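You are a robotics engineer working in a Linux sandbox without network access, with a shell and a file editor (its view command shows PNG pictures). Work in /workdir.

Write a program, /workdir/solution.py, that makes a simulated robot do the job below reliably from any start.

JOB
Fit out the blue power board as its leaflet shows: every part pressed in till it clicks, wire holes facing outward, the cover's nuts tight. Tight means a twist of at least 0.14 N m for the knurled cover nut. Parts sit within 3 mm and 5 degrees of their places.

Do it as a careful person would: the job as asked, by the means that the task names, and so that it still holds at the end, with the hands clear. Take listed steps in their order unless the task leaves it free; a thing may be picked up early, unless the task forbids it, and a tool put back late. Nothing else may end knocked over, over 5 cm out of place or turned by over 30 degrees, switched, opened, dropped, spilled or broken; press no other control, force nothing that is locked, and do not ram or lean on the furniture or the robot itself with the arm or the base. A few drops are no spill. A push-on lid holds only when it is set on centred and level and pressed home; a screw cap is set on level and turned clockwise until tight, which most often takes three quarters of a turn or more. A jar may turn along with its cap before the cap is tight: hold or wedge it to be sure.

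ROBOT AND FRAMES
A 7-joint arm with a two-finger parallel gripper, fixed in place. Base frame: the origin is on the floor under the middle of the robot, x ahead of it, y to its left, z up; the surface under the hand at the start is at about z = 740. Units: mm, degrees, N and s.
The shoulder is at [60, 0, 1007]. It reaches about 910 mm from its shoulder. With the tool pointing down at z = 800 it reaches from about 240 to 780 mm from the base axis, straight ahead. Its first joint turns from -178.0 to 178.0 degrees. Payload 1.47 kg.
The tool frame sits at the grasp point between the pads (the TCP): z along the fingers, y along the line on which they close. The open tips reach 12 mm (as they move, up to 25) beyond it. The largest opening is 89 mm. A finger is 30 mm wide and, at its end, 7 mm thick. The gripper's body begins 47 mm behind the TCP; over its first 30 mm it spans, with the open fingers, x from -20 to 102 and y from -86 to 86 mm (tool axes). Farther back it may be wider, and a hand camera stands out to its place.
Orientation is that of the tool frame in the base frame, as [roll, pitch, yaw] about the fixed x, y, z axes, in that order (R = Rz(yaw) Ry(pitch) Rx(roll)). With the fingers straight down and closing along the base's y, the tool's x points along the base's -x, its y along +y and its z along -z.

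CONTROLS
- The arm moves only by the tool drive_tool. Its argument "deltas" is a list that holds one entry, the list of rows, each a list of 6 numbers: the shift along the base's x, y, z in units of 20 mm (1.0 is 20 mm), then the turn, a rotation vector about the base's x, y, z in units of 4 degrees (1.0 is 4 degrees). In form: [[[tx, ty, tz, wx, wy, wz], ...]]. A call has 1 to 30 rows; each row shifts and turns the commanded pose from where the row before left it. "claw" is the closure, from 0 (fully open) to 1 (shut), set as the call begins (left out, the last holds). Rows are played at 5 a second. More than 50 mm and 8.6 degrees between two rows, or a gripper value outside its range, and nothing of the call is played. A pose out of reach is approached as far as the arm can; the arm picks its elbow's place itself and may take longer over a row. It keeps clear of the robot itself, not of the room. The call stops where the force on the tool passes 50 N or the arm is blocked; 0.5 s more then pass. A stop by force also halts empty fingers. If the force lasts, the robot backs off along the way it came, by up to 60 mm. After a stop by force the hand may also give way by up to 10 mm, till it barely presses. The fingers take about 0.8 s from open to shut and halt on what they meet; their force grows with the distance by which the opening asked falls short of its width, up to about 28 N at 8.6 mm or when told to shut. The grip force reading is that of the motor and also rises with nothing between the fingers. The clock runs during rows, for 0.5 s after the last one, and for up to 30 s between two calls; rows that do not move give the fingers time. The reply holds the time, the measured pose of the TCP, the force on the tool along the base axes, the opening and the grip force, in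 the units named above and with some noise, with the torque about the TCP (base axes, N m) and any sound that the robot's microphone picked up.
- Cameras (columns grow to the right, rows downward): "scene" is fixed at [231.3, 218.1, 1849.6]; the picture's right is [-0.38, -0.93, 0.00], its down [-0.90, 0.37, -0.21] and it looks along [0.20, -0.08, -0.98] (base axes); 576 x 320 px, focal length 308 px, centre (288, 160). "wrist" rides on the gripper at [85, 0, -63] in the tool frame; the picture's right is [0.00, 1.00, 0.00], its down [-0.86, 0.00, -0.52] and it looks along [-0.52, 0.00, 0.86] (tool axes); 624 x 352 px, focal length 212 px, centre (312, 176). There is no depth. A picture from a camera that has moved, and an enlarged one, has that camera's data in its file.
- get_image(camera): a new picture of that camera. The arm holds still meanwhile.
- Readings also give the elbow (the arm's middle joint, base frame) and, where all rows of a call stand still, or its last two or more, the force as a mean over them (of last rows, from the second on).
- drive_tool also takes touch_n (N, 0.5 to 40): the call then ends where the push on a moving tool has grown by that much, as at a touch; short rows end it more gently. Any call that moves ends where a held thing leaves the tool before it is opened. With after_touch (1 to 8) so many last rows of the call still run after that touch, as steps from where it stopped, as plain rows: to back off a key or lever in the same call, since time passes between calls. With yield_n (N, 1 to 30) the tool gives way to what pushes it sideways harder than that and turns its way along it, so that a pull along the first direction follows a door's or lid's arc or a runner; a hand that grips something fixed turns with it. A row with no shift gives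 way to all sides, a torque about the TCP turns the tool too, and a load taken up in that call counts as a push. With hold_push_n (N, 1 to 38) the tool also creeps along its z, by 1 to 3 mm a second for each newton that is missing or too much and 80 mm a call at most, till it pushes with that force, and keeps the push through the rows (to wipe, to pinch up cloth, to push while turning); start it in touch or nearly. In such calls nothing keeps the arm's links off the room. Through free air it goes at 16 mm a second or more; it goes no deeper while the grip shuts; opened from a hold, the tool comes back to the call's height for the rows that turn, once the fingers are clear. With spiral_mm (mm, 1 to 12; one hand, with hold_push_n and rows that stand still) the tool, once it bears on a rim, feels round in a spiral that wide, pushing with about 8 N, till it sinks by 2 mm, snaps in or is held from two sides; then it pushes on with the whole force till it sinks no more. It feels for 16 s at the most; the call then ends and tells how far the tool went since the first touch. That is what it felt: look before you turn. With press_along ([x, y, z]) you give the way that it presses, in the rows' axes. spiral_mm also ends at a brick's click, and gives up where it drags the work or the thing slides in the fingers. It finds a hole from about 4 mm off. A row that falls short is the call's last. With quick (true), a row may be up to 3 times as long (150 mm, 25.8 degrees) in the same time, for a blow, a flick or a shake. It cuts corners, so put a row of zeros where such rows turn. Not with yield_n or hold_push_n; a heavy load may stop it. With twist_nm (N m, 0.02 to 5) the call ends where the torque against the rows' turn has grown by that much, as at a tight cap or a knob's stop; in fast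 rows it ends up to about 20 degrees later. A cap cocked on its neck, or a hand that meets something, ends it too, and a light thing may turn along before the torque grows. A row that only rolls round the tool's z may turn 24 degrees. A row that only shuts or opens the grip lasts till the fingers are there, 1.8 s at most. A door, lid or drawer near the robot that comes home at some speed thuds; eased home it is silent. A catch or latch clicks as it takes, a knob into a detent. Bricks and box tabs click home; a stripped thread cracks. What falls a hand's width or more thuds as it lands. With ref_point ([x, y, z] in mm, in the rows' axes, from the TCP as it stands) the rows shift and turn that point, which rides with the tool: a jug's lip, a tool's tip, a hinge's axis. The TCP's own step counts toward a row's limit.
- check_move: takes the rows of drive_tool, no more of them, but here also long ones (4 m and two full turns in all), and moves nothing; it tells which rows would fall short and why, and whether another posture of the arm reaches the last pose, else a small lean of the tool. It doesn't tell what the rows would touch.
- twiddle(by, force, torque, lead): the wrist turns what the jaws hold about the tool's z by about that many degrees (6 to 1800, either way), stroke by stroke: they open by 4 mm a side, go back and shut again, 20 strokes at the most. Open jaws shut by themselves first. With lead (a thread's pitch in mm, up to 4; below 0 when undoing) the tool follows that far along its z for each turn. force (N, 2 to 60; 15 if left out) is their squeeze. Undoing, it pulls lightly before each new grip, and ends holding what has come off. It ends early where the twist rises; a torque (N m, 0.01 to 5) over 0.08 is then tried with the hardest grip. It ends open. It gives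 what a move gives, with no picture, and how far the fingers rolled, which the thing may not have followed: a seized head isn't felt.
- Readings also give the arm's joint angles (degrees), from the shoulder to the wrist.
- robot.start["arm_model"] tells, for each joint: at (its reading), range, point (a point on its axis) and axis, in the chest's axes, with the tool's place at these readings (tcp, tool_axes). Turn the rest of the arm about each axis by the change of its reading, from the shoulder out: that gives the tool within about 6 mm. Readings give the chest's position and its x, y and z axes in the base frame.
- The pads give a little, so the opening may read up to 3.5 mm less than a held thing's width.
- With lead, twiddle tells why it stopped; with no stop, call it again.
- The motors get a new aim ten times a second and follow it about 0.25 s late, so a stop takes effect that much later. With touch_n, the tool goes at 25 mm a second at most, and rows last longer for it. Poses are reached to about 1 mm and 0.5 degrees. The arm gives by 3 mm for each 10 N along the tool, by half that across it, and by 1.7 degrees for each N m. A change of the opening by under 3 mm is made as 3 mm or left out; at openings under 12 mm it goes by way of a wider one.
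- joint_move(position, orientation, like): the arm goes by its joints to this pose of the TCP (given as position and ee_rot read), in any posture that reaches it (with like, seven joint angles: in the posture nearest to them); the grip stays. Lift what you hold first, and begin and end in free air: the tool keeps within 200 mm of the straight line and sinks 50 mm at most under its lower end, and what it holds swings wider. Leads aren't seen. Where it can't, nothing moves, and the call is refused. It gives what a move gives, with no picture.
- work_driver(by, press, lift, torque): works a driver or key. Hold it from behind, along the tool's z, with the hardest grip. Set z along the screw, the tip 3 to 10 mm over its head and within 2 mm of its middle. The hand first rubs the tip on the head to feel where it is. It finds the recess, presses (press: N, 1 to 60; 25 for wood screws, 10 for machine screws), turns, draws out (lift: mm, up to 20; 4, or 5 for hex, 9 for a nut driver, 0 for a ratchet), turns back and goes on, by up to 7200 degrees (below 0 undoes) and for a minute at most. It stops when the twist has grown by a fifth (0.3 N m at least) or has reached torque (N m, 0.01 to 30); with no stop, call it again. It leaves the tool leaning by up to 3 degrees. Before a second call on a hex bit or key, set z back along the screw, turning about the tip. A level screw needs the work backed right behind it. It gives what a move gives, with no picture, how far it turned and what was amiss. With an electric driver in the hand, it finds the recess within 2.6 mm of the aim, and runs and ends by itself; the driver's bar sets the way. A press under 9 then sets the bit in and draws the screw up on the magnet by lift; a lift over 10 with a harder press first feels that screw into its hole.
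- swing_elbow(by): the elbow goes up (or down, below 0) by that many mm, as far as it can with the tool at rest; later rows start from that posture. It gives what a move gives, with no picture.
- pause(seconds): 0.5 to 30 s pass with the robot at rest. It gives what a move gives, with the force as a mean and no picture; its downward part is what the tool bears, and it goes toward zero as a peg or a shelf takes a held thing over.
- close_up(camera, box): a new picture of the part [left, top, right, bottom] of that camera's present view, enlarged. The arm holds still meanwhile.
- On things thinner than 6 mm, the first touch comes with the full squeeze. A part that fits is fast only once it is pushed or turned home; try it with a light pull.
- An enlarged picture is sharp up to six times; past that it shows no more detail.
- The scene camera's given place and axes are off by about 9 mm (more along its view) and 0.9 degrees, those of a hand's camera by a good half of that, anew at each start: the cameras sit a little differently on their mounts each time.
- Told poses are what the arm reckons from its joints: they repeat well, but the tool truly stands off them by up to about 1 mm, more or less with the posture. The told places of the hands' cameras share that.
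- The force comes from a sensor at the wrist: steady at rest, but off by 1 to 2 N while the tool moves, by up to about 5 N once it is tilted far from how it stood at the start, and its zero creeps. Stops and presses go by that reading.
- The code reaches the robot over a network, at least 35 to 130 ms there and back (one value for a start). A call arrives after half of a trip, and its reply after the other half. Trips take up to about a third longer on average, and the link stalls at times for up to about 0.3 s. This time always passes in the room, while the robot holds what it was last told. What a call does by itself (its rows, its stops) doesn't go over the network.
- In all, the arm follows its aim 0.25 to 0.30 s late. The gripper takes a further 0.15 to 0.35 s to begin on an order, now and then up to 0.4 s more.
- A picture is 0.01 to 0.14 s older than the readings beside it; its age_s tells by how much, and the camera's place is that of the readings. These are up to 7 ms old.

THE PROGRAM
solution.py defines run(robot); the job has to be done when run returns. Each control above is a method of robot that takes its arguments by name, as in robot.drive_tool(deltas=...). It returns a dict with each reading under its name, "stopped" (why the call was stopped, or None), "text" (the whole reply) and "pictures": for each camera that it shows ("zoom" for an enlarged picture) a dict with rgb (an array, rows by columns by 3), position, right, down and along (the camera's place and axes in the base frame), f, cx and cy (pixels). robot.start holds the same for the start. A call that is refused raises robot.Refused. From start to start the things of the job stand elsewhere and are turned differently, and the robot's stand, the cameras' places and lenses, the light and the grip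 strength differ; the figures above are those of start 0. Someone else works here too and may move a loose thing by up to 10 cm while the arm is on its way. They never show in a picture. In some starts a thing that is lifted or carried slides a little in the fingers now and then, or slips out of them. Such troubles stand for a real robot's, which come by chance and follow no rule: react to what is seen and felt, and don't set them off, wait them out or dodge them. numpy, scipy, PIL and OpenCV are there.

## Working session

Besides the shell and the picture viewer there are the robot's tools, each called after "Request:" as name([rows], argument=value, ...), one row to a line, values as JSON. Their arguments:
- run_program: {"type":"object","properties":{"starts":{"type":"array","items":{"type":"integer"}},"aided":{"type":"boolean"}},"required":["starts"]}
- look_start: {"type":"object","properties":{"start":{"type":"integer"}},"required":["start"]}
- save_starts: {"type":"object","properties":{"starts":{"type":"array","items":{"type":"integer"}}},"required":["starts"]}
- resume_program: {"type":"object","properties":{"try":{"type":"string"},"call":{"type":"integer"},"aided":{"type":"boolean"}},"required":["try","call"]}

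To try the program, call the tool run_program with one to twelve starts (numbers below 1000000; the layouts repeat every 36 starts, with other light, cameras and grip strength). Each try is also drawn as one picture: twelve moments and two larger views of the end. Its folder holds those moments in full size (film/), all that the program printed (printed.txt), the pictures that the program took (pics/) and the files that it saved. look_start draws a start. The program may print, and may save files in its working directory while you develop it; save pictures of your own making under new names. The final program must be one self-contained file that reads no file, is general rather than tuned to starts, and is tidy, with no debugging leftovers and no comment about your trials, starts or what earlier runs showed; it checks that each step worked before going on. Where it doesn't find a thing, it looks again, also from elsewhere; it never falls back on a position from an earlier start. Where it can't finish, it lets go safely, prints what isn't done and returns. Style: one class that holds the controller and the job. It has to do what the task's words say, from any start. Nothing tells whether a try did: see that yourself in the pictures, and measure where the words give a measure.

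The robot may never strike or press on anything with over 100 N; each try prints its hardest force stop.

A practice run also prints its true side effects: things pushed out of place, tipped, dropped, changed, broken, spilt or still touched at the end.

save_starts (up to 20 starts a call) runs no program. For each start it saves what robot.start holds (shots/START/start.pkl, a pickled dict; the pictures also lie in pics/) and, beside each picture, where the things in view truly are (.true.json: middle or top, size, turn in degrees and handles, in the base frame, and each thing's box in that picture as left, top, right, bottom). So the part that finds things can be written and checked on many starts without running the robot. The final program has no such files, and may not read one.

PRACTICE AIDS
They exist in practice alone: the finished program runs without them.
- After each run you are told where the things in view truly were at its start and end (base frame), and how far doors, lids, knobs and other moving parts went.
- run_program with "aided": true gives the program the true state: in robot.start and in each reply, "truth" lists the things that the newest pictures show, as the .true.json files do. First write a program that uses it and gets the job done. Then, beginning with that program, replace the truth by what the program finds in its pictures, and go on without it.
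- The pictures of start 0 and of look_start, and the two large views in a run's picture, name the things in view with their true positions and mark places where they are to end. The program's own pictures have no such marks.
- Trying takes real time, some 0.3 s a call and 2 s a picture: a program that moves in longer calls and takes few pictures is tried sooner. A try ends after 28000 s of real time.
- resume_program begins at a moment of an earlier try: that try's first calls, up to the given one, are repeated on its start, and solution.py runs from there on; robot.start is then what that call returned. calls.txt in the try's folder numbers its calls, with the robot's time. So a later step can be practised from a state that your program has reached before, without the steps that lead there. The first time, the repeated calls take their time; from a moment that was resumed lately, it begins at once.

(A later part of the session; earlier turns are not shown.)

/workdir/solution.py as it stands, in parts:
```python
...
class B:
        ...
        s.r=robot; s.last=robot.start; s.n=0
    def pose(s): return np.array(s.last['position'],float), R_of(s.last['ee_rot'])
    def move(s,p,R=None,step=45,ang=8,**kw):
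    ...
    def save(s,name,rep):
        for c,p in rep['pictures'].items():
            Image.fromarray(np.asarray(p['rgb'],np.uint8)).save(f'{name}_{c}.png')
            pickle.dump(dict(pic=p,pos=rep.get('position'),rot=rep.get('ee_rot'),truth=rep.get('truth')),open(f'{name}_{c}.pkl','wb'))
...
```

```bash
cd /workdir
mkdir -p dev/src; python3 - <<'E'
import pickle,numpy as np
from scipy.spatial.transform import Rotation as Rot
np.set_printoptions(suppress=True,precision=4,linewidth=150)
L=[]
for s in range(36):
    st=pickle.load(open(f'shots/{s}/start.pkl','rb')); p=st['pictures']['wrist']
    R=Rot.from_euler('xyz',st['ee_rot'],degrees=True).as_matrix()
    L.append(np.r_[R.T@(p['position']-np.array(st['position'])),R.T@p['right'],R.T@p['along'],p['f']])
L=np.array(L); print(L.mean(0)); print(L.std(0))
E
cat > dev/src/a_geom.py <<'E'
"""Fits out the blue power board: fuses, cover, nuts, relays, buzzer, module and terminals."""
from functools import lru_cache
from types import SimpleNamespace as Record

import cv2
import numpy as np
from scipy import ndimage
from scipy.spatial.transform import Rotation

# ---------------------------------------------------------------- poses (4 x 4, mm and degrees)

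X, Y, Z = np.eye(3)


def turn(vector):
    """The rotation matrix of a rotation vector, or of several."""
    return Rotation.from_rotvec(vector, degrees=True).as_matrix()


def turn_vector(matrix):
    return Rotation.from_matrix(matrix).as_rotvec(degrees=True)


def pose(position=(0, 0, 0), rotation=None):
    position = np.asarray(position, float)
    rotation = np.eye(3) if rotation is None else np.asarray(rotation)
    out = np.zeros(np.broadcast_shapes(position.shape[:-1], rotation.shape[:-2]) + (4, 4))
    out[..., :3, :3], out[..., :3, 3], out[..., 3, 3] = rotation, position, 1
    return out


def flat_pose(x, y, z, yaw):
    return pose((x, y, z), turn(Z * yaw))


def inverse(frame):
    return np.linalg.inv(frame)


def carry(frame, points):
    """Points of a frame, or of several frames, in the outer frame."""
    points = np.asarray(points, float)
    shift = frame[..., None, :3, 3] if frame.ndim > 2 and points.ndim > 1 else frame[..., :3, 3]
    if points.ndim == 1:
        return frame[..., :3, :3] @ points + shift
    return points @ np.swapaxes(frame[..., :3, :3], -1, -2) + shift


def shifted(frame, shift):
    return pose(frame[..., :3, 3] + shift, frame[..., :3, :3])


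def unit(vector):
    return vector / np.maximum(np.linalg.norm(vector, axis=-1, keepdims=True), 1e-9)


def length(vector):
    return np.linalg.norm(vector, axis=-1)


def angle_between(a, b):
    return np.degrees(np.arccos(np.clip(np.sum(unit(a) * unit(b), -1), -1, 1)))


def yaw_of(frame):
    return np.degrees(np.arctan2(frame[..., 1, 0], frame[..., 0, 0]))


def gap(a, b):
    """How far apart two poses are: mm and degrees."""
    return length(a[:3, 3] - b[:3, 3]), length(turn_vector(a[:3, :3] @ b[:3, :3].T))


def aligning(a, b):
    """The smallest rotation that takes direction a to direction b."""
    return turn(unit(np.cross(a, b)) * angle_between(a, b))


E
cat > dev/src/b_shape.py <<'E'
# ---------------------------------------------------------------- shapes
# A shape is a list of sample points on its edges and of the boxes that fill it. A row of edge
# samples holds: point, tangent, the two faces' normals, fillet radius, kind, length stood for.

CREASE, LIMB, MARK, PIN = range(4)


def edge(a, b, n1, n2, step, kind=CREASE, fillet=0.0):
    a, b = np.asarray(a, float), np.asarray(b, float)
    count = max(1, int(round(length(b - a) / step + 0.013)))
    points = a + (b - a) * ((np.arange(count) + 0.5) / count)[:, None]
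    rest = np.r_[unit(b - a), n1, n2, fillet, kind, length(b - a) / count]
    return np.c_[points, np.tile(rest, (count, 1))]


def box_edges(low, high, step, fillet=0.0, floor=True, corner=0.0):
    """The edges of a box; without the floor's if it grows out of something."""
    ends = np.array([low, high], float) + np.array([[fillet], [-fillet]])
    rows = []
    for along in range(3):
        i, j = (along + 1) % 3, (along + 2) % 3
        for si in (0, 1):
            for sj in (0, 1):
                if along == 2 and corner or not floor and (i == 2 and not si or j == 2 and not sj):
                    continue
                a, b = ends[0].copy(), ends[1].copy()
                a[i] = b[i] = ends[si, i]
                a[j] = b[j] = ends[sj, j]
                a[along] += corner
                b[along] -= corner
                rows.append(edge(a, b, np.eye(3)[i] * (2 * si - 1), np.eye(3)[j] * (2 * sj - 1),
                                 step, CREASE, fillet))
    return np.vstack(rows)


def outline(corners, normal, step, kind=MARK, closed=True):
    """A line drawn on a face, or the rim of a thin blade, which shows from both sides."""
    corners, normal = np.asarray(corners, float), np.asarray(normal, float)
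    pairs = list(zip(corners, np.roll(corners, -1, 0)))[:None if closed else -1]
    other = -normal if kind == PIN else normal
    return np.vstack([edge(a, b, normal, other, step, kind) for a, b in pairs])


def rectangle(x, y, z, wide, deep, step):
    signs = np.array([(-1, -1), (1, -1), (1, 1), (-1, 1)]) / 2
    return outline([(x + a * wide, y + b * deep, z) for a, b in signs], Z, step)


def circle(x, y, z, radius, step, normal=Z, rim=False, fillet=0.0):
    count = max(8, int(round(2 * np.pi * round(radius) / step)))
    a = np.arange(count) * 2 * np.pi / count
    out = np.c_[np.cos(a), np.sin(a), np.zeros(count)]
    face = np.tile(normal, (count, 1))
    points = np.array([x, y, z]) + out * (radius - fillet) - face * fillet
    rest = np.tile([fillet, CREASE if rim else MARK, 2 * np.pi * radius / count], (count, 1))
    return np.c_[points, np.cross(Z, out), face, out if rim else face, rest]


def cylinder_edges(x, y, z0, z1, radius, step, fillet=0.0, floor=True):
    rows = [circle(x, y, z1, radius, step, Z, True, fillet)]
    if floor:
        rows.append(circle(x, y, z0, radius, step, -Z, True, fillet))
    for a in np.arange(0, 360, 15):
        at = np.array([x, y, 0]) + turn(Z * a)[:, 0] * radius
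        rows.append(edge(at + Z * (z0 + fillet), at + Z * (z1 - fillet), turn(Z * (a - 7.5))[:, 0],
                         turn(Z * (a + 7.5))[:, 0], step, LIMB))
    return np.vstack(rows)


def block(x, y, z0, z1, wide, deep):
    return [(x - wide / 2, y - deep / 2, z0), (x + wide / 2, y + deep / 2, z1)]


def disc_blocks(x, y, z0, z1, radius):
    """Boxes that together nearly fill a cylinder."""
    return [block(x, y, z0, z1, 2 * radius * np.cos(a), 2 * radius * np.sin(a))
            for a in np.radians([20, 45, 70])]


def make_shape(rows, boxes, **extra):
    rows = np.vstack(rows)
    return Record(points=rows[:, :3], tangent=rows[:, 3:6], n1=rows[:, 6:9], n2=rows[:, 9:12],
                  fillet=rows[:, 12], kind=rows[:, 13].astype(int), span=rows[:, 14],
                  boxes=np.array(boxes, float).reshape(-1, 2, 3), **extra)


def hidden(points, eye, boxes, shrink=0.25):
    """Which points lie behind or in one of the boxes, seen from the eye."""
    if not len(boxes) or not len(points):
        return np.zeros(len(points), bool)
    ray = (eye - points).astype(np.float32)
    ray[np.abs(ray) < 1e-6] = 1e-6
    near = np.zeros((len(points), len(boxes)), np.float32)
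    far = np.ones_like(near)
    for k in range(3):
        a = (boxes[:, 0, k] + shrink - points[:, k, None]).astype(np.float32) / ray[:, k, None]
        b = (boxes[:, 1, k] - shrink - points[:, k, None]).astype(np.float32) / ray[:, k, None]
        near, far = np.maximum(near, np.minimum(a, b)), np.minimum(far, np.maximum(a, b))
    return (near < far).any(1)


def seen_edges(shape, eye):
    """The edge samples that show from the eye (shape's frame): index, point, is it a contour."""
    ray = unit(eye - shape.points)
    f1, f2 = np.sum(shape.n1 * ray, 1), np.sum(shape.n2 * ray, 1)
    contour = f1 * f2 <= 0
    shown = np.maximum(f1, f2) > np.where(shape.kind == MARK, 0.2, 0)
    shown &= (contour | (shape.kind != LIMB)) & (np.abs(np.sum(shape.tangent * ray, 1)) < 0.96)
    index = np.flatnonzero(shown)
    middle = unit(shape.n1[index] + shape.n2[index])
    side = unit(np.cross(ray[index], shape.tangent[index]))
    side *= np.sign(np.sum(side * middle, 1))[:, None]
    fillet = shape.fillet[index, None]
    points = shape.points[index] + np.where(contour[index, None], side, middle) * fillet
    clear = ~hidden(shape.points[index] + (shape.n1[index] + shape.n2[index]) * fillet, eye, shape.boxes)
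    return index[clear], points[clear], contour[index[clear]]


E
cat > dev/src/d_view.py <<'E'
# ---------------------------------------------------------------- pictures and edge fitting

MOUNT = pose((85.49, 0, -63.24), np.c_[Y, (-0.8556, 0, -0.5177), (-0.5177, 0, 0.8556)])


def make_view(picture, opening, mount):
    """A picture of the hand camera with the tool's pose; mount is the camera's true place."""
    axes = Rotation.from_matrix(np.c_[picture["right"], picture["down"], picture["along"]])
    tool = pose(picture["position"], axes.as_matrix()) @ inverse(MOUNT)
    rgb = np.asarray(picture["rgb"], np.uint8)
    soft = cv2.GaussianBlur(rgb.astype(np.float32), (0, 0), 0.9)
    level = cv2.GaussianBlur(soft.mean(2), (0, 0), 2.0)[..., None] + 25
    dx = cv2.Sobel(soft, cv2.CV_32F, 1, 0, scale=1 / 8) / level
    dy = cv2.Sobel(soft, cv2.CV_32F, 0, 1, scale=1 / 8) / level
    grain = max(0.002, float(np.percentile(length(dx[::3, ::3]), 35)))
    return Record(rgb=rgb, soft=soft, dx=dx, dy=dy, grain=grain, tool=tool, camera=tool @ mount,
                  opening=opening, f=float(picture["f"]), size=np.array(rgb.shape[1::-1]),
                  centre=np.array([picture["cx"], picture["cy"]]) - 0.5, screens=[])


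def project(view, points):
    """Pixels and depths of points of the base frame."""
    local = (points - view.camera[:3, 3]) @ view.camera[:3, :3]
    depth = np.maximum(local[..., 2], 1.0)
    return local[..., :2] / depth[..., None] * view.f + view.centre, depth


def rays(view, pixels):
    local = (np.asarray(pixels, float) - view.centre) / view.f
    return unit(np.concatenate([local, np.ones(local.shape[:-1] + (1,))], -1)) @ view.camera[:3, :3].T


def on_level(view, pixels, z):
    """Where the rays of these pixels meet the level z."""
    ray, eye = rays(view, pixels), view.camera[:3, 3]
    return eye + ray * ((z - eye[2]) / np.minimum(ray[..., 2], -1e-3))[..., None]


def sample(image, pixels):
    pixels = np.asarray(pixels, np.float32)
    flat = pixels.reshape(1, -1, 2) if pixels.ndim != 3 else pixels
    if not flat.size:
        return np.zeros(pixels.shape[:-1] + image.shape[2:], image.dtype)
    out = cv2.remap(image, flat[..., 0], flat[..., 1], cv2.INTER_LINEAR, borderMode=cv2.BORDER_REPLICATE)
    return out.reshape(pixels.shape[:-1] + image.shape[2:])


def in_sight(view, points, margin=3, hand=True):
    """Which points are in the picture and neither behind the hand nor behind a known thing."""
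    pixels, depth = project(view, points)
    good = (depth > 20) & ((pixels > margin) & (pixels < view.size - 1 - margin)).all(-1)
    screens = view.screens + [(view.tool, hand_boxes(round(view.opening, 1)))] * hand
    for frame, boxes in screens:
        back = inverse(frame)
        good[good] = ~hidden(carry(back, points[good]), carry(back, view.camera[:3, 3]), boxes)
    return good


def find_edges(view, shape, frame, reach, hand=True):
    """Looks up to reach mm to both sides of each edge sample for the edge in the picture."""
    eye = view.camera[:3, 3]
    index, points, contour = seen_edges(shape, carry(inverse(frame), eye))
    points = carry(frame, points)
    good = in_sight(view, points, hand=hand)
    index, points, contour = index[good], points[good], contour[good]
    across = unit(np.cross(points - eye, shape.tangent[index] @ frame[:3, :3].T))
    found = Record(index=index, points=points, across=across, contour=contour,
                   offset=np.zeros(len(index)), strength=np.zeros(len(index)), pixel=np.ones(len(index)))
    if not len(index):
        return found
    pixels, _ = project(view, points)
    normal = unit((across @ view.camera[:3, :3])[:, :2])
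    scale = np.sum((project(view, points + 0.1 * across)[0] - pixels) * normal, 1) / 0.1
    half = int(np.ceil(max(2.0, reach * np.median(scale)))) + 1
    steps = np.arange(-half, half + 1)
    line = pixels[:, None] + steps[:, None] * normal[:, None]
    dx, dy = sample(view.dx, line), sample(view.dy, line)
    nx, ny = normal[:, 0, None, None], normal[:, 1, None, None]
    power = length(dx * nx + dy * ny)
    clean = np.maximum(power - 1.5 * length(dx * ny - dy * nx) - 1.5 * view.grain, 0)[:, 1:-1]
    peak = (power[:, 1:-1] >= power[:, :-2]) & (power[:, 1:-1] > power[:, 2:])
    strength = peak * clean / (clean + 0.012)
    best = np.argmax(strength * np.exp(-(steps[1:-1] / (0.8 * half)) ** 2), 1)
    row = np.arange(len(best))
    a, b, c = power[row, best], power[row, best + 1], power[row, best + 2]
    fine = np.clip(0.5 * (a - c) / np.minimum(a - 2 * b + c, -1e-9), -0.5, 0.5)
    found.offset, found.strength, found.pixel = (steps[best + 1] + fine) / scale, strength[row, best], 1 / scale
    return found


def edge_weights(found, shape, reach):
    width = np.maximum(0.35 * reach, 0.6 * found.pixel)
    return (found.strength * shape.span[found.index] / (1 + (found.offset / width) ** 2) ** 2
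            / (found.pixel ** 2 + 0.1 ** 2) * 0.1)


def levers(found, about):
    """How each edge sample moves across itself with a shift (mm) and a turn (degrees)."""
    return np.c_[found.across, np.radians(np.cross(found.points - about, found.across))]


def moved(frame, change):
    return pose(frame[:3, 3] + change[:3], turn(change[3:6]) @ frame[:3, :3])


def fit_shape(views, shape, frame, reaches=(2.5, 1.5, 0.8, 0.5), spread=(9, 9, 9, 20, 20, 20),
              axes=np.eye(3), slack=0.4):
    """Fits a shape's pose to the edges of the views. It stays near the given pose, within about
    spread (mm, degrees, along axes); each view may be off by slack mm, as the arm is."""
    first, count = frame, len(views)
    both = np.kron(np.eye(2), axes)
    prior = np.zeros((6 + 3 * count,) * 2)
    prior[:6, :6] = both @ np.diag(1 / np.square(np.asarray(spread, float))) @ both.T
    prior[6:, 6:] = np.eye(3 * count) / (slack if count > 1 else 0.001) ** 2
    drift = np.zeros((count, 3))
    for reach in reaches:
        away = np.r_[frame[:3, 3] - first[:3, 3], turn_vector(frame[:3, :3] @ first[:3, :3].T), drift.ravel()]
        matrix, vector = prior.copy(), -prior @ away
        for k, view in enumerate(views):
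            found = find_edges(view, shape, shifted(frame, drift[k]), reach)
            rows = np.zeros((len(found.index), len(vector)))
            rows[:, :6], rows[:, 6 + 3 * k:9 + 3 * k] = levers(found, frame[:3, 3]), found.across
            weighted = rows.T * edge_weights(found, shape, reach)
            matrix += weighted @ rows
            vector += weighted @ found.offset
        change = np.linalg.solve(matrix, vector)
        frame, drift = moved(frame, change), drift + change[6:].reshape(-1, 3)
    return frame, drift


E
cat > dev/src/c_models.py <<'E'
@lru_cache(maxsize=64)
def hand_boxes(opening):
    return np.zeros((0,2,3))
E
cat > dev/build.py <<'E'
import glob,sys
src=''.join(open(f).read() for f in sorted(glob.glob('/workdir/dev/src/*.py')))
open('/workdir/dev/lib.py','w').write(src)
extra=''.join(open(f).read() for f in sys.argv[1:] if f!='final')
if len(sys.argv)>1: open('/workdir/solution.py','w').write(src+extra)
E
cat > dev/tools.py <<'E'
import sys,pickle,glob,os,time; sys.path.insert(0,'/workdir/dev')
from lib import *
np.set_printoptions(suppress=True,precision=2,linewidth=170)
def draw(view,shape,frame,img=None,color=(255,0,255),up=1,gain=1.6,hand=True):
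    if img is None:
        img=(255*(view.rgb/255.)**(1/gain)).astype(np.uint8); img=cv2.resize(img,None,fx=up,fy=up,interpolation=cv2.INTER_CUBIC)
    idx,p,c=seen_edges(shape,carry(inverse(frame),view.camera[:3,3])); P=carry(frame,p); g=in_sight(view,P,hand=hand)
    T=shape.tangent[idx]@frame[:3,:3].T*shape.span[idx,None]*.22
    for a,b in zip(project(view,(P-T)[g])[0],project(view,(P+T)[g])[0]):
        cv2.line(img,tuple((((a+.5)*up-.5)*16).astype(int).tolist()),tuple((((b+.5)*up-.5)*16).astype(int).tolist()),color,1,cv2.LINE_AA,4)
    return img
def grid(imgs,out,cols=3,scale=1,labels=None):
    h=max(i.shape[0] for i in imgs); w=max(i.shape[1] for i in imgs)
    M=np.zeros((h*((len(imgs)+cols-1)//cols),w*cols,3),np.uint8)
    for k,i in enumerate(imgs):
        i=np.ascontiguousarray(i)
        if labels: cv2.putText(i,str(labels[k]),(3,14),cv2.FONT_HERSHEY_SIMPLEX,.45,(255,255,0),1,cv2.LINE_AA)
        M[k//cols*h:k//cols*h+i.shape[0],k%cols*w:k%cols*w+i.shape[1]]=i
    if scale!=1: M=cv2.resize(M,None,fx=scale,fy=scale,interpolation=cv2.INTER_AREA)
    cv2.imwrite(out,M[...,::-1])
def fitdims(groups,builder,P,free,reaches=(3,2,1.5,1,.7,.5,.4,.4),mount=None,fitmount=False,slack=.5,spread=(9,9,9,9,9,9),hand=True):
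    """groups: list of dict(views,frame,arg); P dict of params (updated)"""
    for reach in reaches:
        nv=sum(len(g['views']) for g in groups); n0=len(free)+6; n=n0+6*len(groups)+3*nv
        H=np.zeros((n,n)); b=np.zeros(n); k=n0+6*len(groups); tot=[]
        H[np.arange(len(free)),np.arange(len(free))]+=1/1.**2
        H[len(free):n0,len(free):n0]+=np.eye(6)*(.01 if fitmount else 1e9)
        for gi,g in enumerate(groups):
            sh=builder(P,*g.get('arg',())); g.setdefault('drift',np.zeros((len(g['views']),3))); g.setdefault('f0',g['frame'])
            D=[]
            for f in free:
                s2=builder({**P,f:P[f]+1e-4},*g.get('arg',())); D.append((s2.points+unit(s2.n1+s2.n2)*s2.fillet[:,None]-sh.points-unit(sh.n1+sh.n2)*sh.fillet[:,None])/1e-4 if len(s2.points)==len(sh.points) else 0*sh.points)
            D=np.array(D).reshape(len(free),len(sh.points),3)
            o=n0+6*gi; pr=1/np.square(np.array(g.get('spread',spread),float)); H[o:o+6,o:o+6]+=np.diag(pr)
            b[o:o+6]-=pr*np.r_[g['frame'][:3,3]-g['f0'][:3,3],turn_vector(g['frame'][:3,:3]@g['f0'][:3,:3].T)]
            for vi,v in enumerate(g['views']):
                if mount is not None: v.camera=v.tool@mount
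                fd=find_edges(v,sh,shifted(g['frame'],g['drift'][vi]),reach,hand=hand)
                J=np.zeros((len(fd.index),n)); J[:,:len(free)]=np.einsum('fnk,nk->nf',D[:,fd.index],fd.across@g['frame'][:3,:3])
                J[:,len(free):n0]=-levers(fd,v.camera[:3,3])@np.kron(np.eye(2),v.tool[:3,:3])
                J[:,o:o+6]=levers(fd,g['frame'][:3,3]); J[:,k:k+3]=fd.across
                w=edge_weights(fd,sh,reach); H+=(J.T*w)@J; b+=(J.T*w)@fd.offset
                sl=g.get('slack',slack); H[k:k+3,k:k+3]+=np.eye(3)/sl**2; b[k:k+3]-=g['drift'][vi]/sl**2; k+=3; tot+=list(fd.offset[fd.strength>.3])
        x=np.linalg.solve(H,b); k=n0+6*len(groups)
        for i,f in enumerate(free): P[f]+=x[i]
        if mount is not None: mount=moved(mount,x[len(free):n0])
        for gi,g in enumerate(groups):
            g['frame']=moved(g['frame'],x[n0+6*gi:n0+6*gi+6]); m=len(g['views']); g['drift']+=x[k:k+3*m].reshape(-1,3); k+=3*m
    print('med res',np.median(np.abs(tot)).round(3),{f:round(float(P[f]),2) for f in free})
    return mount
def load(path,mount,opening=88.8): return make_view(pickle.load(open(path,'rb'))['pic'],opening,mount)
E
python3 dev/build.py
cat > dev/fit_board.py <<'E'
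from tools import *
h,z,dv=pickle.load(open('dev/h1.pkl','rb'))
mount=MOUNT@pose(h[:3],turn(h[3:]))
d='runs/006_start0/'
names=[f'cal{k}' for k in range(8)]+[f'{n}{k}' for n in ['relsock','fusesock','modsock','buzsock','head','stud'] for k in range(3)]
V=[load(f'{d}{n}_zoom.pkl',mount) for n in names]
P=dict(pw=256,pd=146,pz=6,bw=248,bd=138,bz=8,r0=-104,rp=48,rv=48,rw=32,rd=32,rz=20,f0=-90,fp=25,fv=0,fw=22,fd=22,fz=17,mu=98,mv=44,mw=40,md=40,mz=16,zu=104,zv=-8,zw=23,zd=23,zz=16,
 h0=-92,h1=-46,h2=-1.5,h3=44,h4=94,hv=-50,hd=13,hl=7.5,hz=17,s0=-116,s1=62,sz=36,st=50,sr=2.5,sv=0,cu=119,cv=64,cr=3,cz=9,sl=6.2,sw=1.6,so=4.7,hi=8.5,hil=3)
def board(P):
    p=Record(**P); st=3; rows=[]; boxes=[]
    def add(b,**k): rows.append(box_edges(*b,st,**k)); boxes.append(b)
    add(block(0,0,0,p.pz,p.pw,p.pd),corner=7,fillet=.5); add(block(0,0,p.pz,p.bz,p.bw,p.bd),corner=2,floor=False)
    for i in range(4): add(block(p.r0+i*p.rp,p.rv,p.bz,p.rz,p.rw,p.rd),fillet=.3)
    for i in range(6):
        add(block(p.f0+i*p.fp,p.fv,p.bz,p.fz,p.fw,p.fd),fillet=.3)
        for s in(-1,1): rows.append(rectangle(p.f0+i*p.fp,p.fv+s*p.so,p.fz,p.sw,p.sl,st))
    add(block(p.mu,p.mv,p.bz,p.mz,p.mw,p.md),fillet=.3); add(block(p.zu,p.zv,p.bz,p.zz,p.zw,p.zd),fillet=.3)
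    for i,n in enumerate([6,2,4,3,5]):
        add(block(P[f'h{i}'],p.hv,p.bz,p.hz,n*5.08+p.hl,p.hd)); rows.append(rectangle(P[f'h{i}'],p.hv,p.hz,n*5.08+p.hil,p.hi,st))
    for u in (p.s0,p.s1):
        rows.append(cylinder_edges(u,p.sv,p.sz,p.st,p.sr,st,floor=False,fillet=.8)); boxes+=disc_blocks(u,p.sv,p.bz,p.sz,4.5)+disc_blocks(u,p.sv,p.sz,p.st,2.4)
    for a in(-1,1):
        for b in(-1,1): rows.append(circle(a*p.cu,b*p.cv,p.cz,p.cr,2))
    return make_shape(rows,boxes)
g=dict(views=V,frame=flat_pose(545,53,740,-89),spread=(9,9,.05,.05,.05,9))
fitdims([g],board,P,[],mount=mount,reaches=(3,2))
mount=fitdims([g],board,P,list(P),mount=mount,fitmount=True,reaches=(3,2.5,2,2,1.5,1.5,1,1,.7,.5,.4,.4))
print(g['frame'][:3,3],yaw_of(g['frame']),mount[:3,3],turn_vector(mount[:3,:3]@MOUNT[:3,:3].T)); print(g['drift'].T)
np.save('dev/mount0.npy',mount)
grid([draw(V[i],board(P),shifted(g['frame'],g['drift'][i]))[::-1,::-1] for i in [0,3,9,12,15,18,21,23,24]],'pics/a.png')
E
python3 dev/fit_board.py
```

```text
[ 86.2831   0.1185 -64.6671   0.       1.      -0.0001  -0.5171   0.0001   0.856  212.1   ]
[0.4057 0.3997 0.4442 0.0011 0.     0.001  0.0009 0.0011 0.0005 0.    ]
med res 0.702 {}
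med res 0.172 {'pw': 255.76, 'pd': 146.04, 'pz': 5.24, 'bw': 245.84, 'bd': 135.97, 'bz': 6.68, 'r0': -100.59, 'rp': 46.55, 'rv': 48.05, 'rw': 30.37, 'rd': 31.79, 'rz': 20.2, 'f0': -87.91, 'fp': 24.22, 'fv': -0.13, 'fw': 21.46, 'fd': 20.75, 'fz': 15.88, 'mu': 98.4, 'mv': 43.18, 'mw': 39.99, 'md': 39.28, 'mz': 15.88, 'zu': 103.72, 'zv': -8.19, 'zw': 24.8, 'zd': 21.5, 'zz': 15.85, 'h0': -91.87, 'h1': -45.92, 'h2': -2.17, 'h3': 41.97, 'h4': 92.31, 'hv': -48.22, 'hd': 12.41, 'hl': 7.04, 'hz': 15.5, 's0': -114.61, 's1': 60.47, 'sz': 36.0, 'st': 50.09, 'sr': 2.04, 'sv': 0.46, 'cu': 119.02, 'cv': 64.13, 'cr': 3.88, 'cz': 6.92, 'sl': 6.01, 'sw': 1.46, 'so': 4.62, 'hi': 7.71, 'hil': 3.89}
[544.55  52.26 740.01] -88.78347158842774 [ 90.75   3.86 -75.13] [-0.49 -0.47  0.57]
[[-0.24 -0.51 -0.46  0.06  0.28 -0.24 -0.35  0.23  0.3   0.68 -0.75 -0.34  0.9  -0.18  0.1   0.19  0.59 -0.85  0.78  0.09 -0.18  0.15 -0.09 -0.22  0.05  0.01]
 [ 0.14  0.07  0.52  0.51  0.07  0.33  0.39 -0.17 -1.06 -0.78 -0.55 -0.03 -0.36 -0.37 -0.29  0.47  0.28  0.14  0.05  0.16 -0.33  0.2   0.01 -0.02  0.29  0.31]
 [-0.98 -0.11  0.18 -0.1   0.35 -0.19 -0.02  0.11  0.1  -0.07  0.29  0.27  0.39 -0.42  0.13  0.24  0.32 -0.    0.02  0.32  0.18  0.29  0.01  0.03 -0.06  0.09]]
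```

View /workdir/pics/a.png

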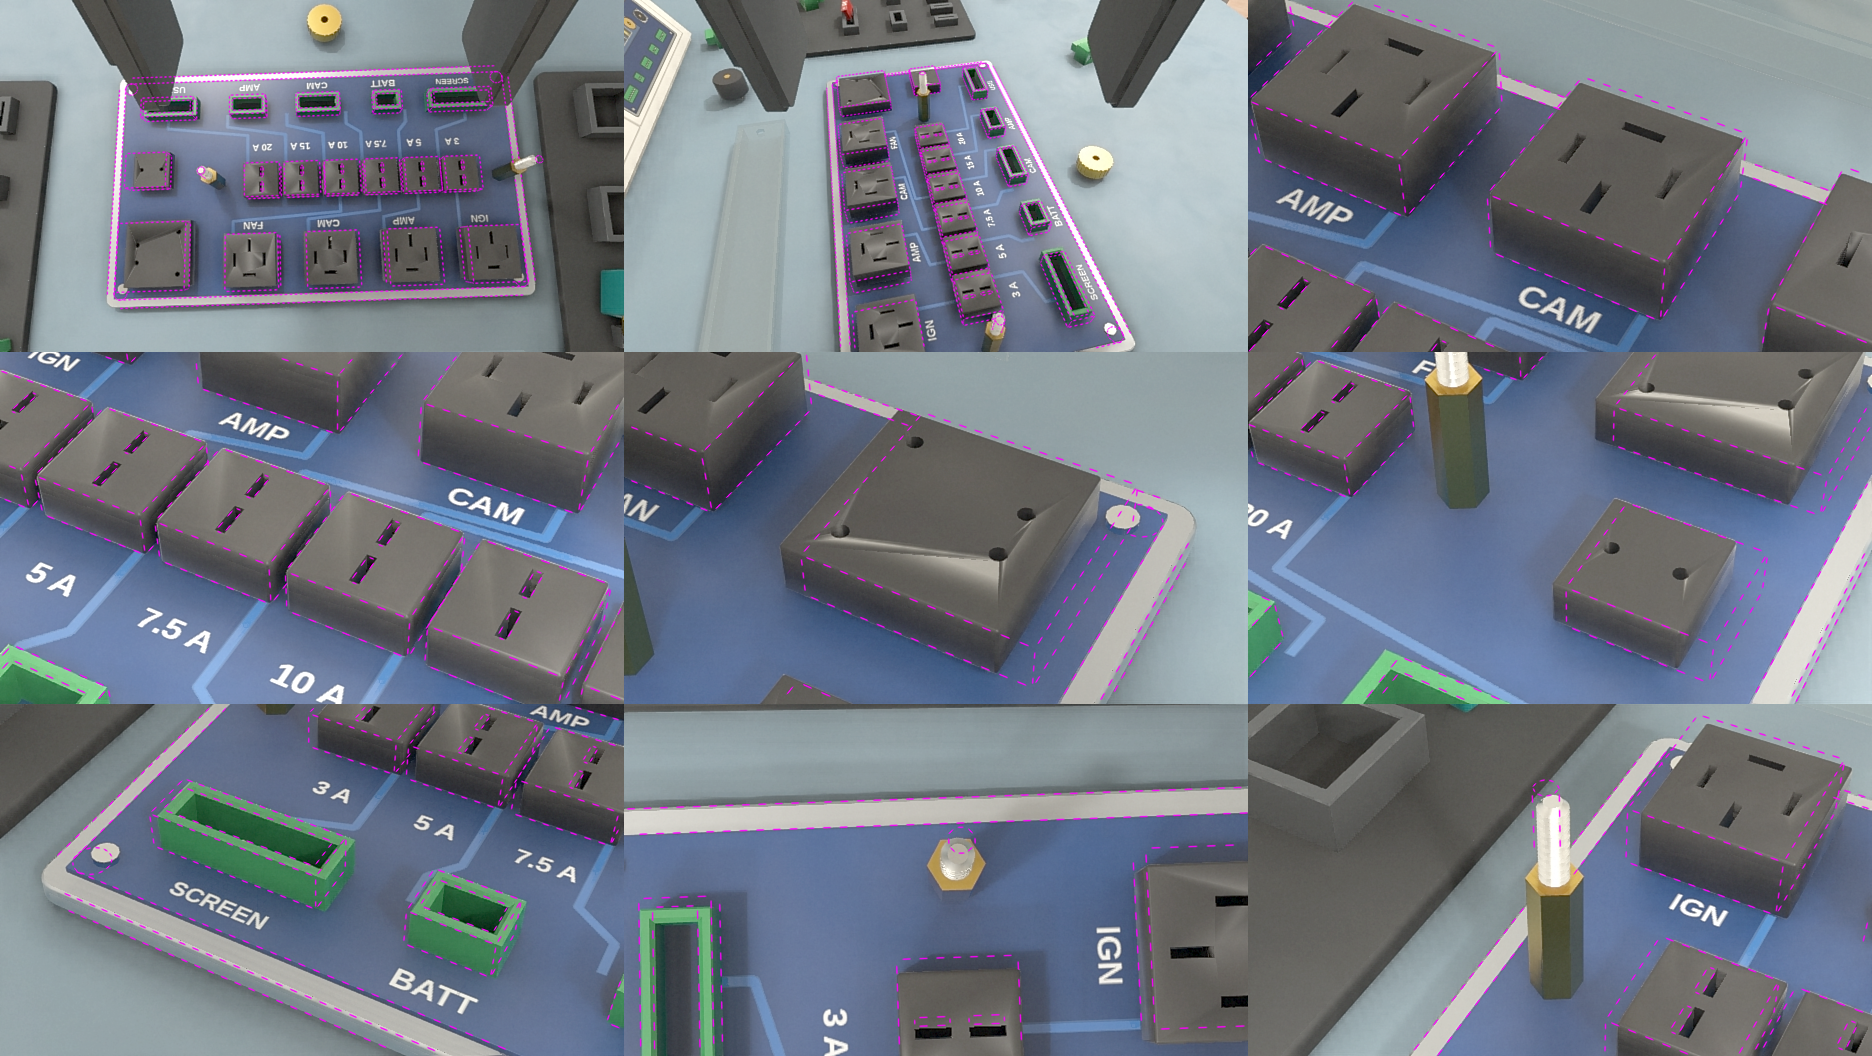

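```bash
cd /workdir; python3 - <<'E'
import pickle,numpy as np,glob
from scipy.spatial.transform import Rotation as Rot
np.set_printoptions(suppress=True,precision=3,linewidth=150)
st=pickle.load(open(f'shots/0/start.pkl','rb')); p=st['pictures']['wrist']
R=Rot.from_euler('xyz',st['ee_rot'],degrees=True).as_matrix();print(R.T@(p['position']-np.array(st['position'])))
print(pickle.load(open('runs/006_start0/cal0_zoom.pkl','rb'))['pos'])
E
sed -i 's/^P=dict(pw.*/P=dict(pw=256,pd=146,pz=5,bw=246,bd=136,bz=6.6,r0=-100,rp=46,rv=46,rw=30,rd=30,rz=19.6,f0=-86,fp=24,fv=0,fw=21,fd=21,fz=15.6,mu=94,mv=42,mw=38,md=38,mz=15.6,zu=100,zv=-8,zw=22,zd=22,zz=15.6,/; s/^ h0=-92.*/ h0=-90,h1=-45,h2=-2,h3=42,h4=91,hv=-48,hd=12,hl=7,hz=15.5,s0=-112,s1=60,sz=34,st=49.5,sr=2.5,sv=0,cu=117,cv=62,cr=3,cz=8,sl=6.,sw=1.5,so=4.6,hi=8.5,hil=3.5)/' dev/fit_board.py; python3 dev/fit_board.py
```

```text
[ 85.7   0.3 -63.1]
None
med res 0.514 {}
med res 0.127 {'pw': 256.05, 'pd': 146.06, 'pz': 4.79, 'bw': 245.94, 'bd': 135.76, 'bz': 6.52, 'r0': -98.13, 'rp': 46.01, 'rv': 47.06, 'rw': 29.9, 'rd': 29.84, 'rz': 20.15, 'f0': -86.21, 'fp': 24.04, 'fv': -0.06, 'fw': 21.11, 'fd': 20.7, 'fz': 15.87, 'mu': 94.06, 'mv': 41.92, 'mw': 37.72, 'md': 37.83, 'mz': 16.28, 'zu': 100.12, 'zv': -8.19, 'zw': 21.81, 'zd': 21.47, 'zz': 15.41, 'h0': -90.09, 'h1': -45.09, 'h2': -2.04, 'h3': 42.05, 'h4': 90.05, 'hv': -48.09, 'hd': 12.41, 'hl': 7.33, 'hz': 15.21, 's0': -113.19, 's1': 60.98, 'sz': 34.0, 'st': 47.41, 'sr': 2.57, 'sv': -0.01, 'cu': 117.04, 'cv': 61.97, 'cr': 2.86, 'cz': 8.23, 'sl': 6.04, 'sw': 1.73, 'so': 4.61, 'hi': 7.37, 'hil': 2.3}
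[544.48  52.6  740.03] -88.70082542759769 [ 90.56   3.81 -74.95] [-0.47 -0.43  0.49]
[[-0.14 -0.42 -0.45  0.21  0.18 -0.26 -0.39  0.21  0.34  0.36 -0.88 -0.23  0.58 -0.01 -0.01  0.1   0.35  0.01  0.54 -0.1  -0.15  0.29 -0.19  0.01  0.17 -0.11]
 [-0.41  0.88  0.16  0.23 -0.48  0.57  0.09 -0.95 -0.97 -0.15  0.25 -0.48  0.48  0.12 -0.41  0.37  0.7  -0.73 -0.09  0.62  0.35  0.01  0.31 -0.55 -0.06  0.17]
 [-1.07 -0.02  0.03  0.17  0.26  0.03 -0.16  0.2   0.35  0.46  0.14  0.13  0.63 -0.07  0.19  0.5   0.41  0.32  0.29  0.39  0.12  0.18 -0.21  0.12 -0.06 -0.16]]
```

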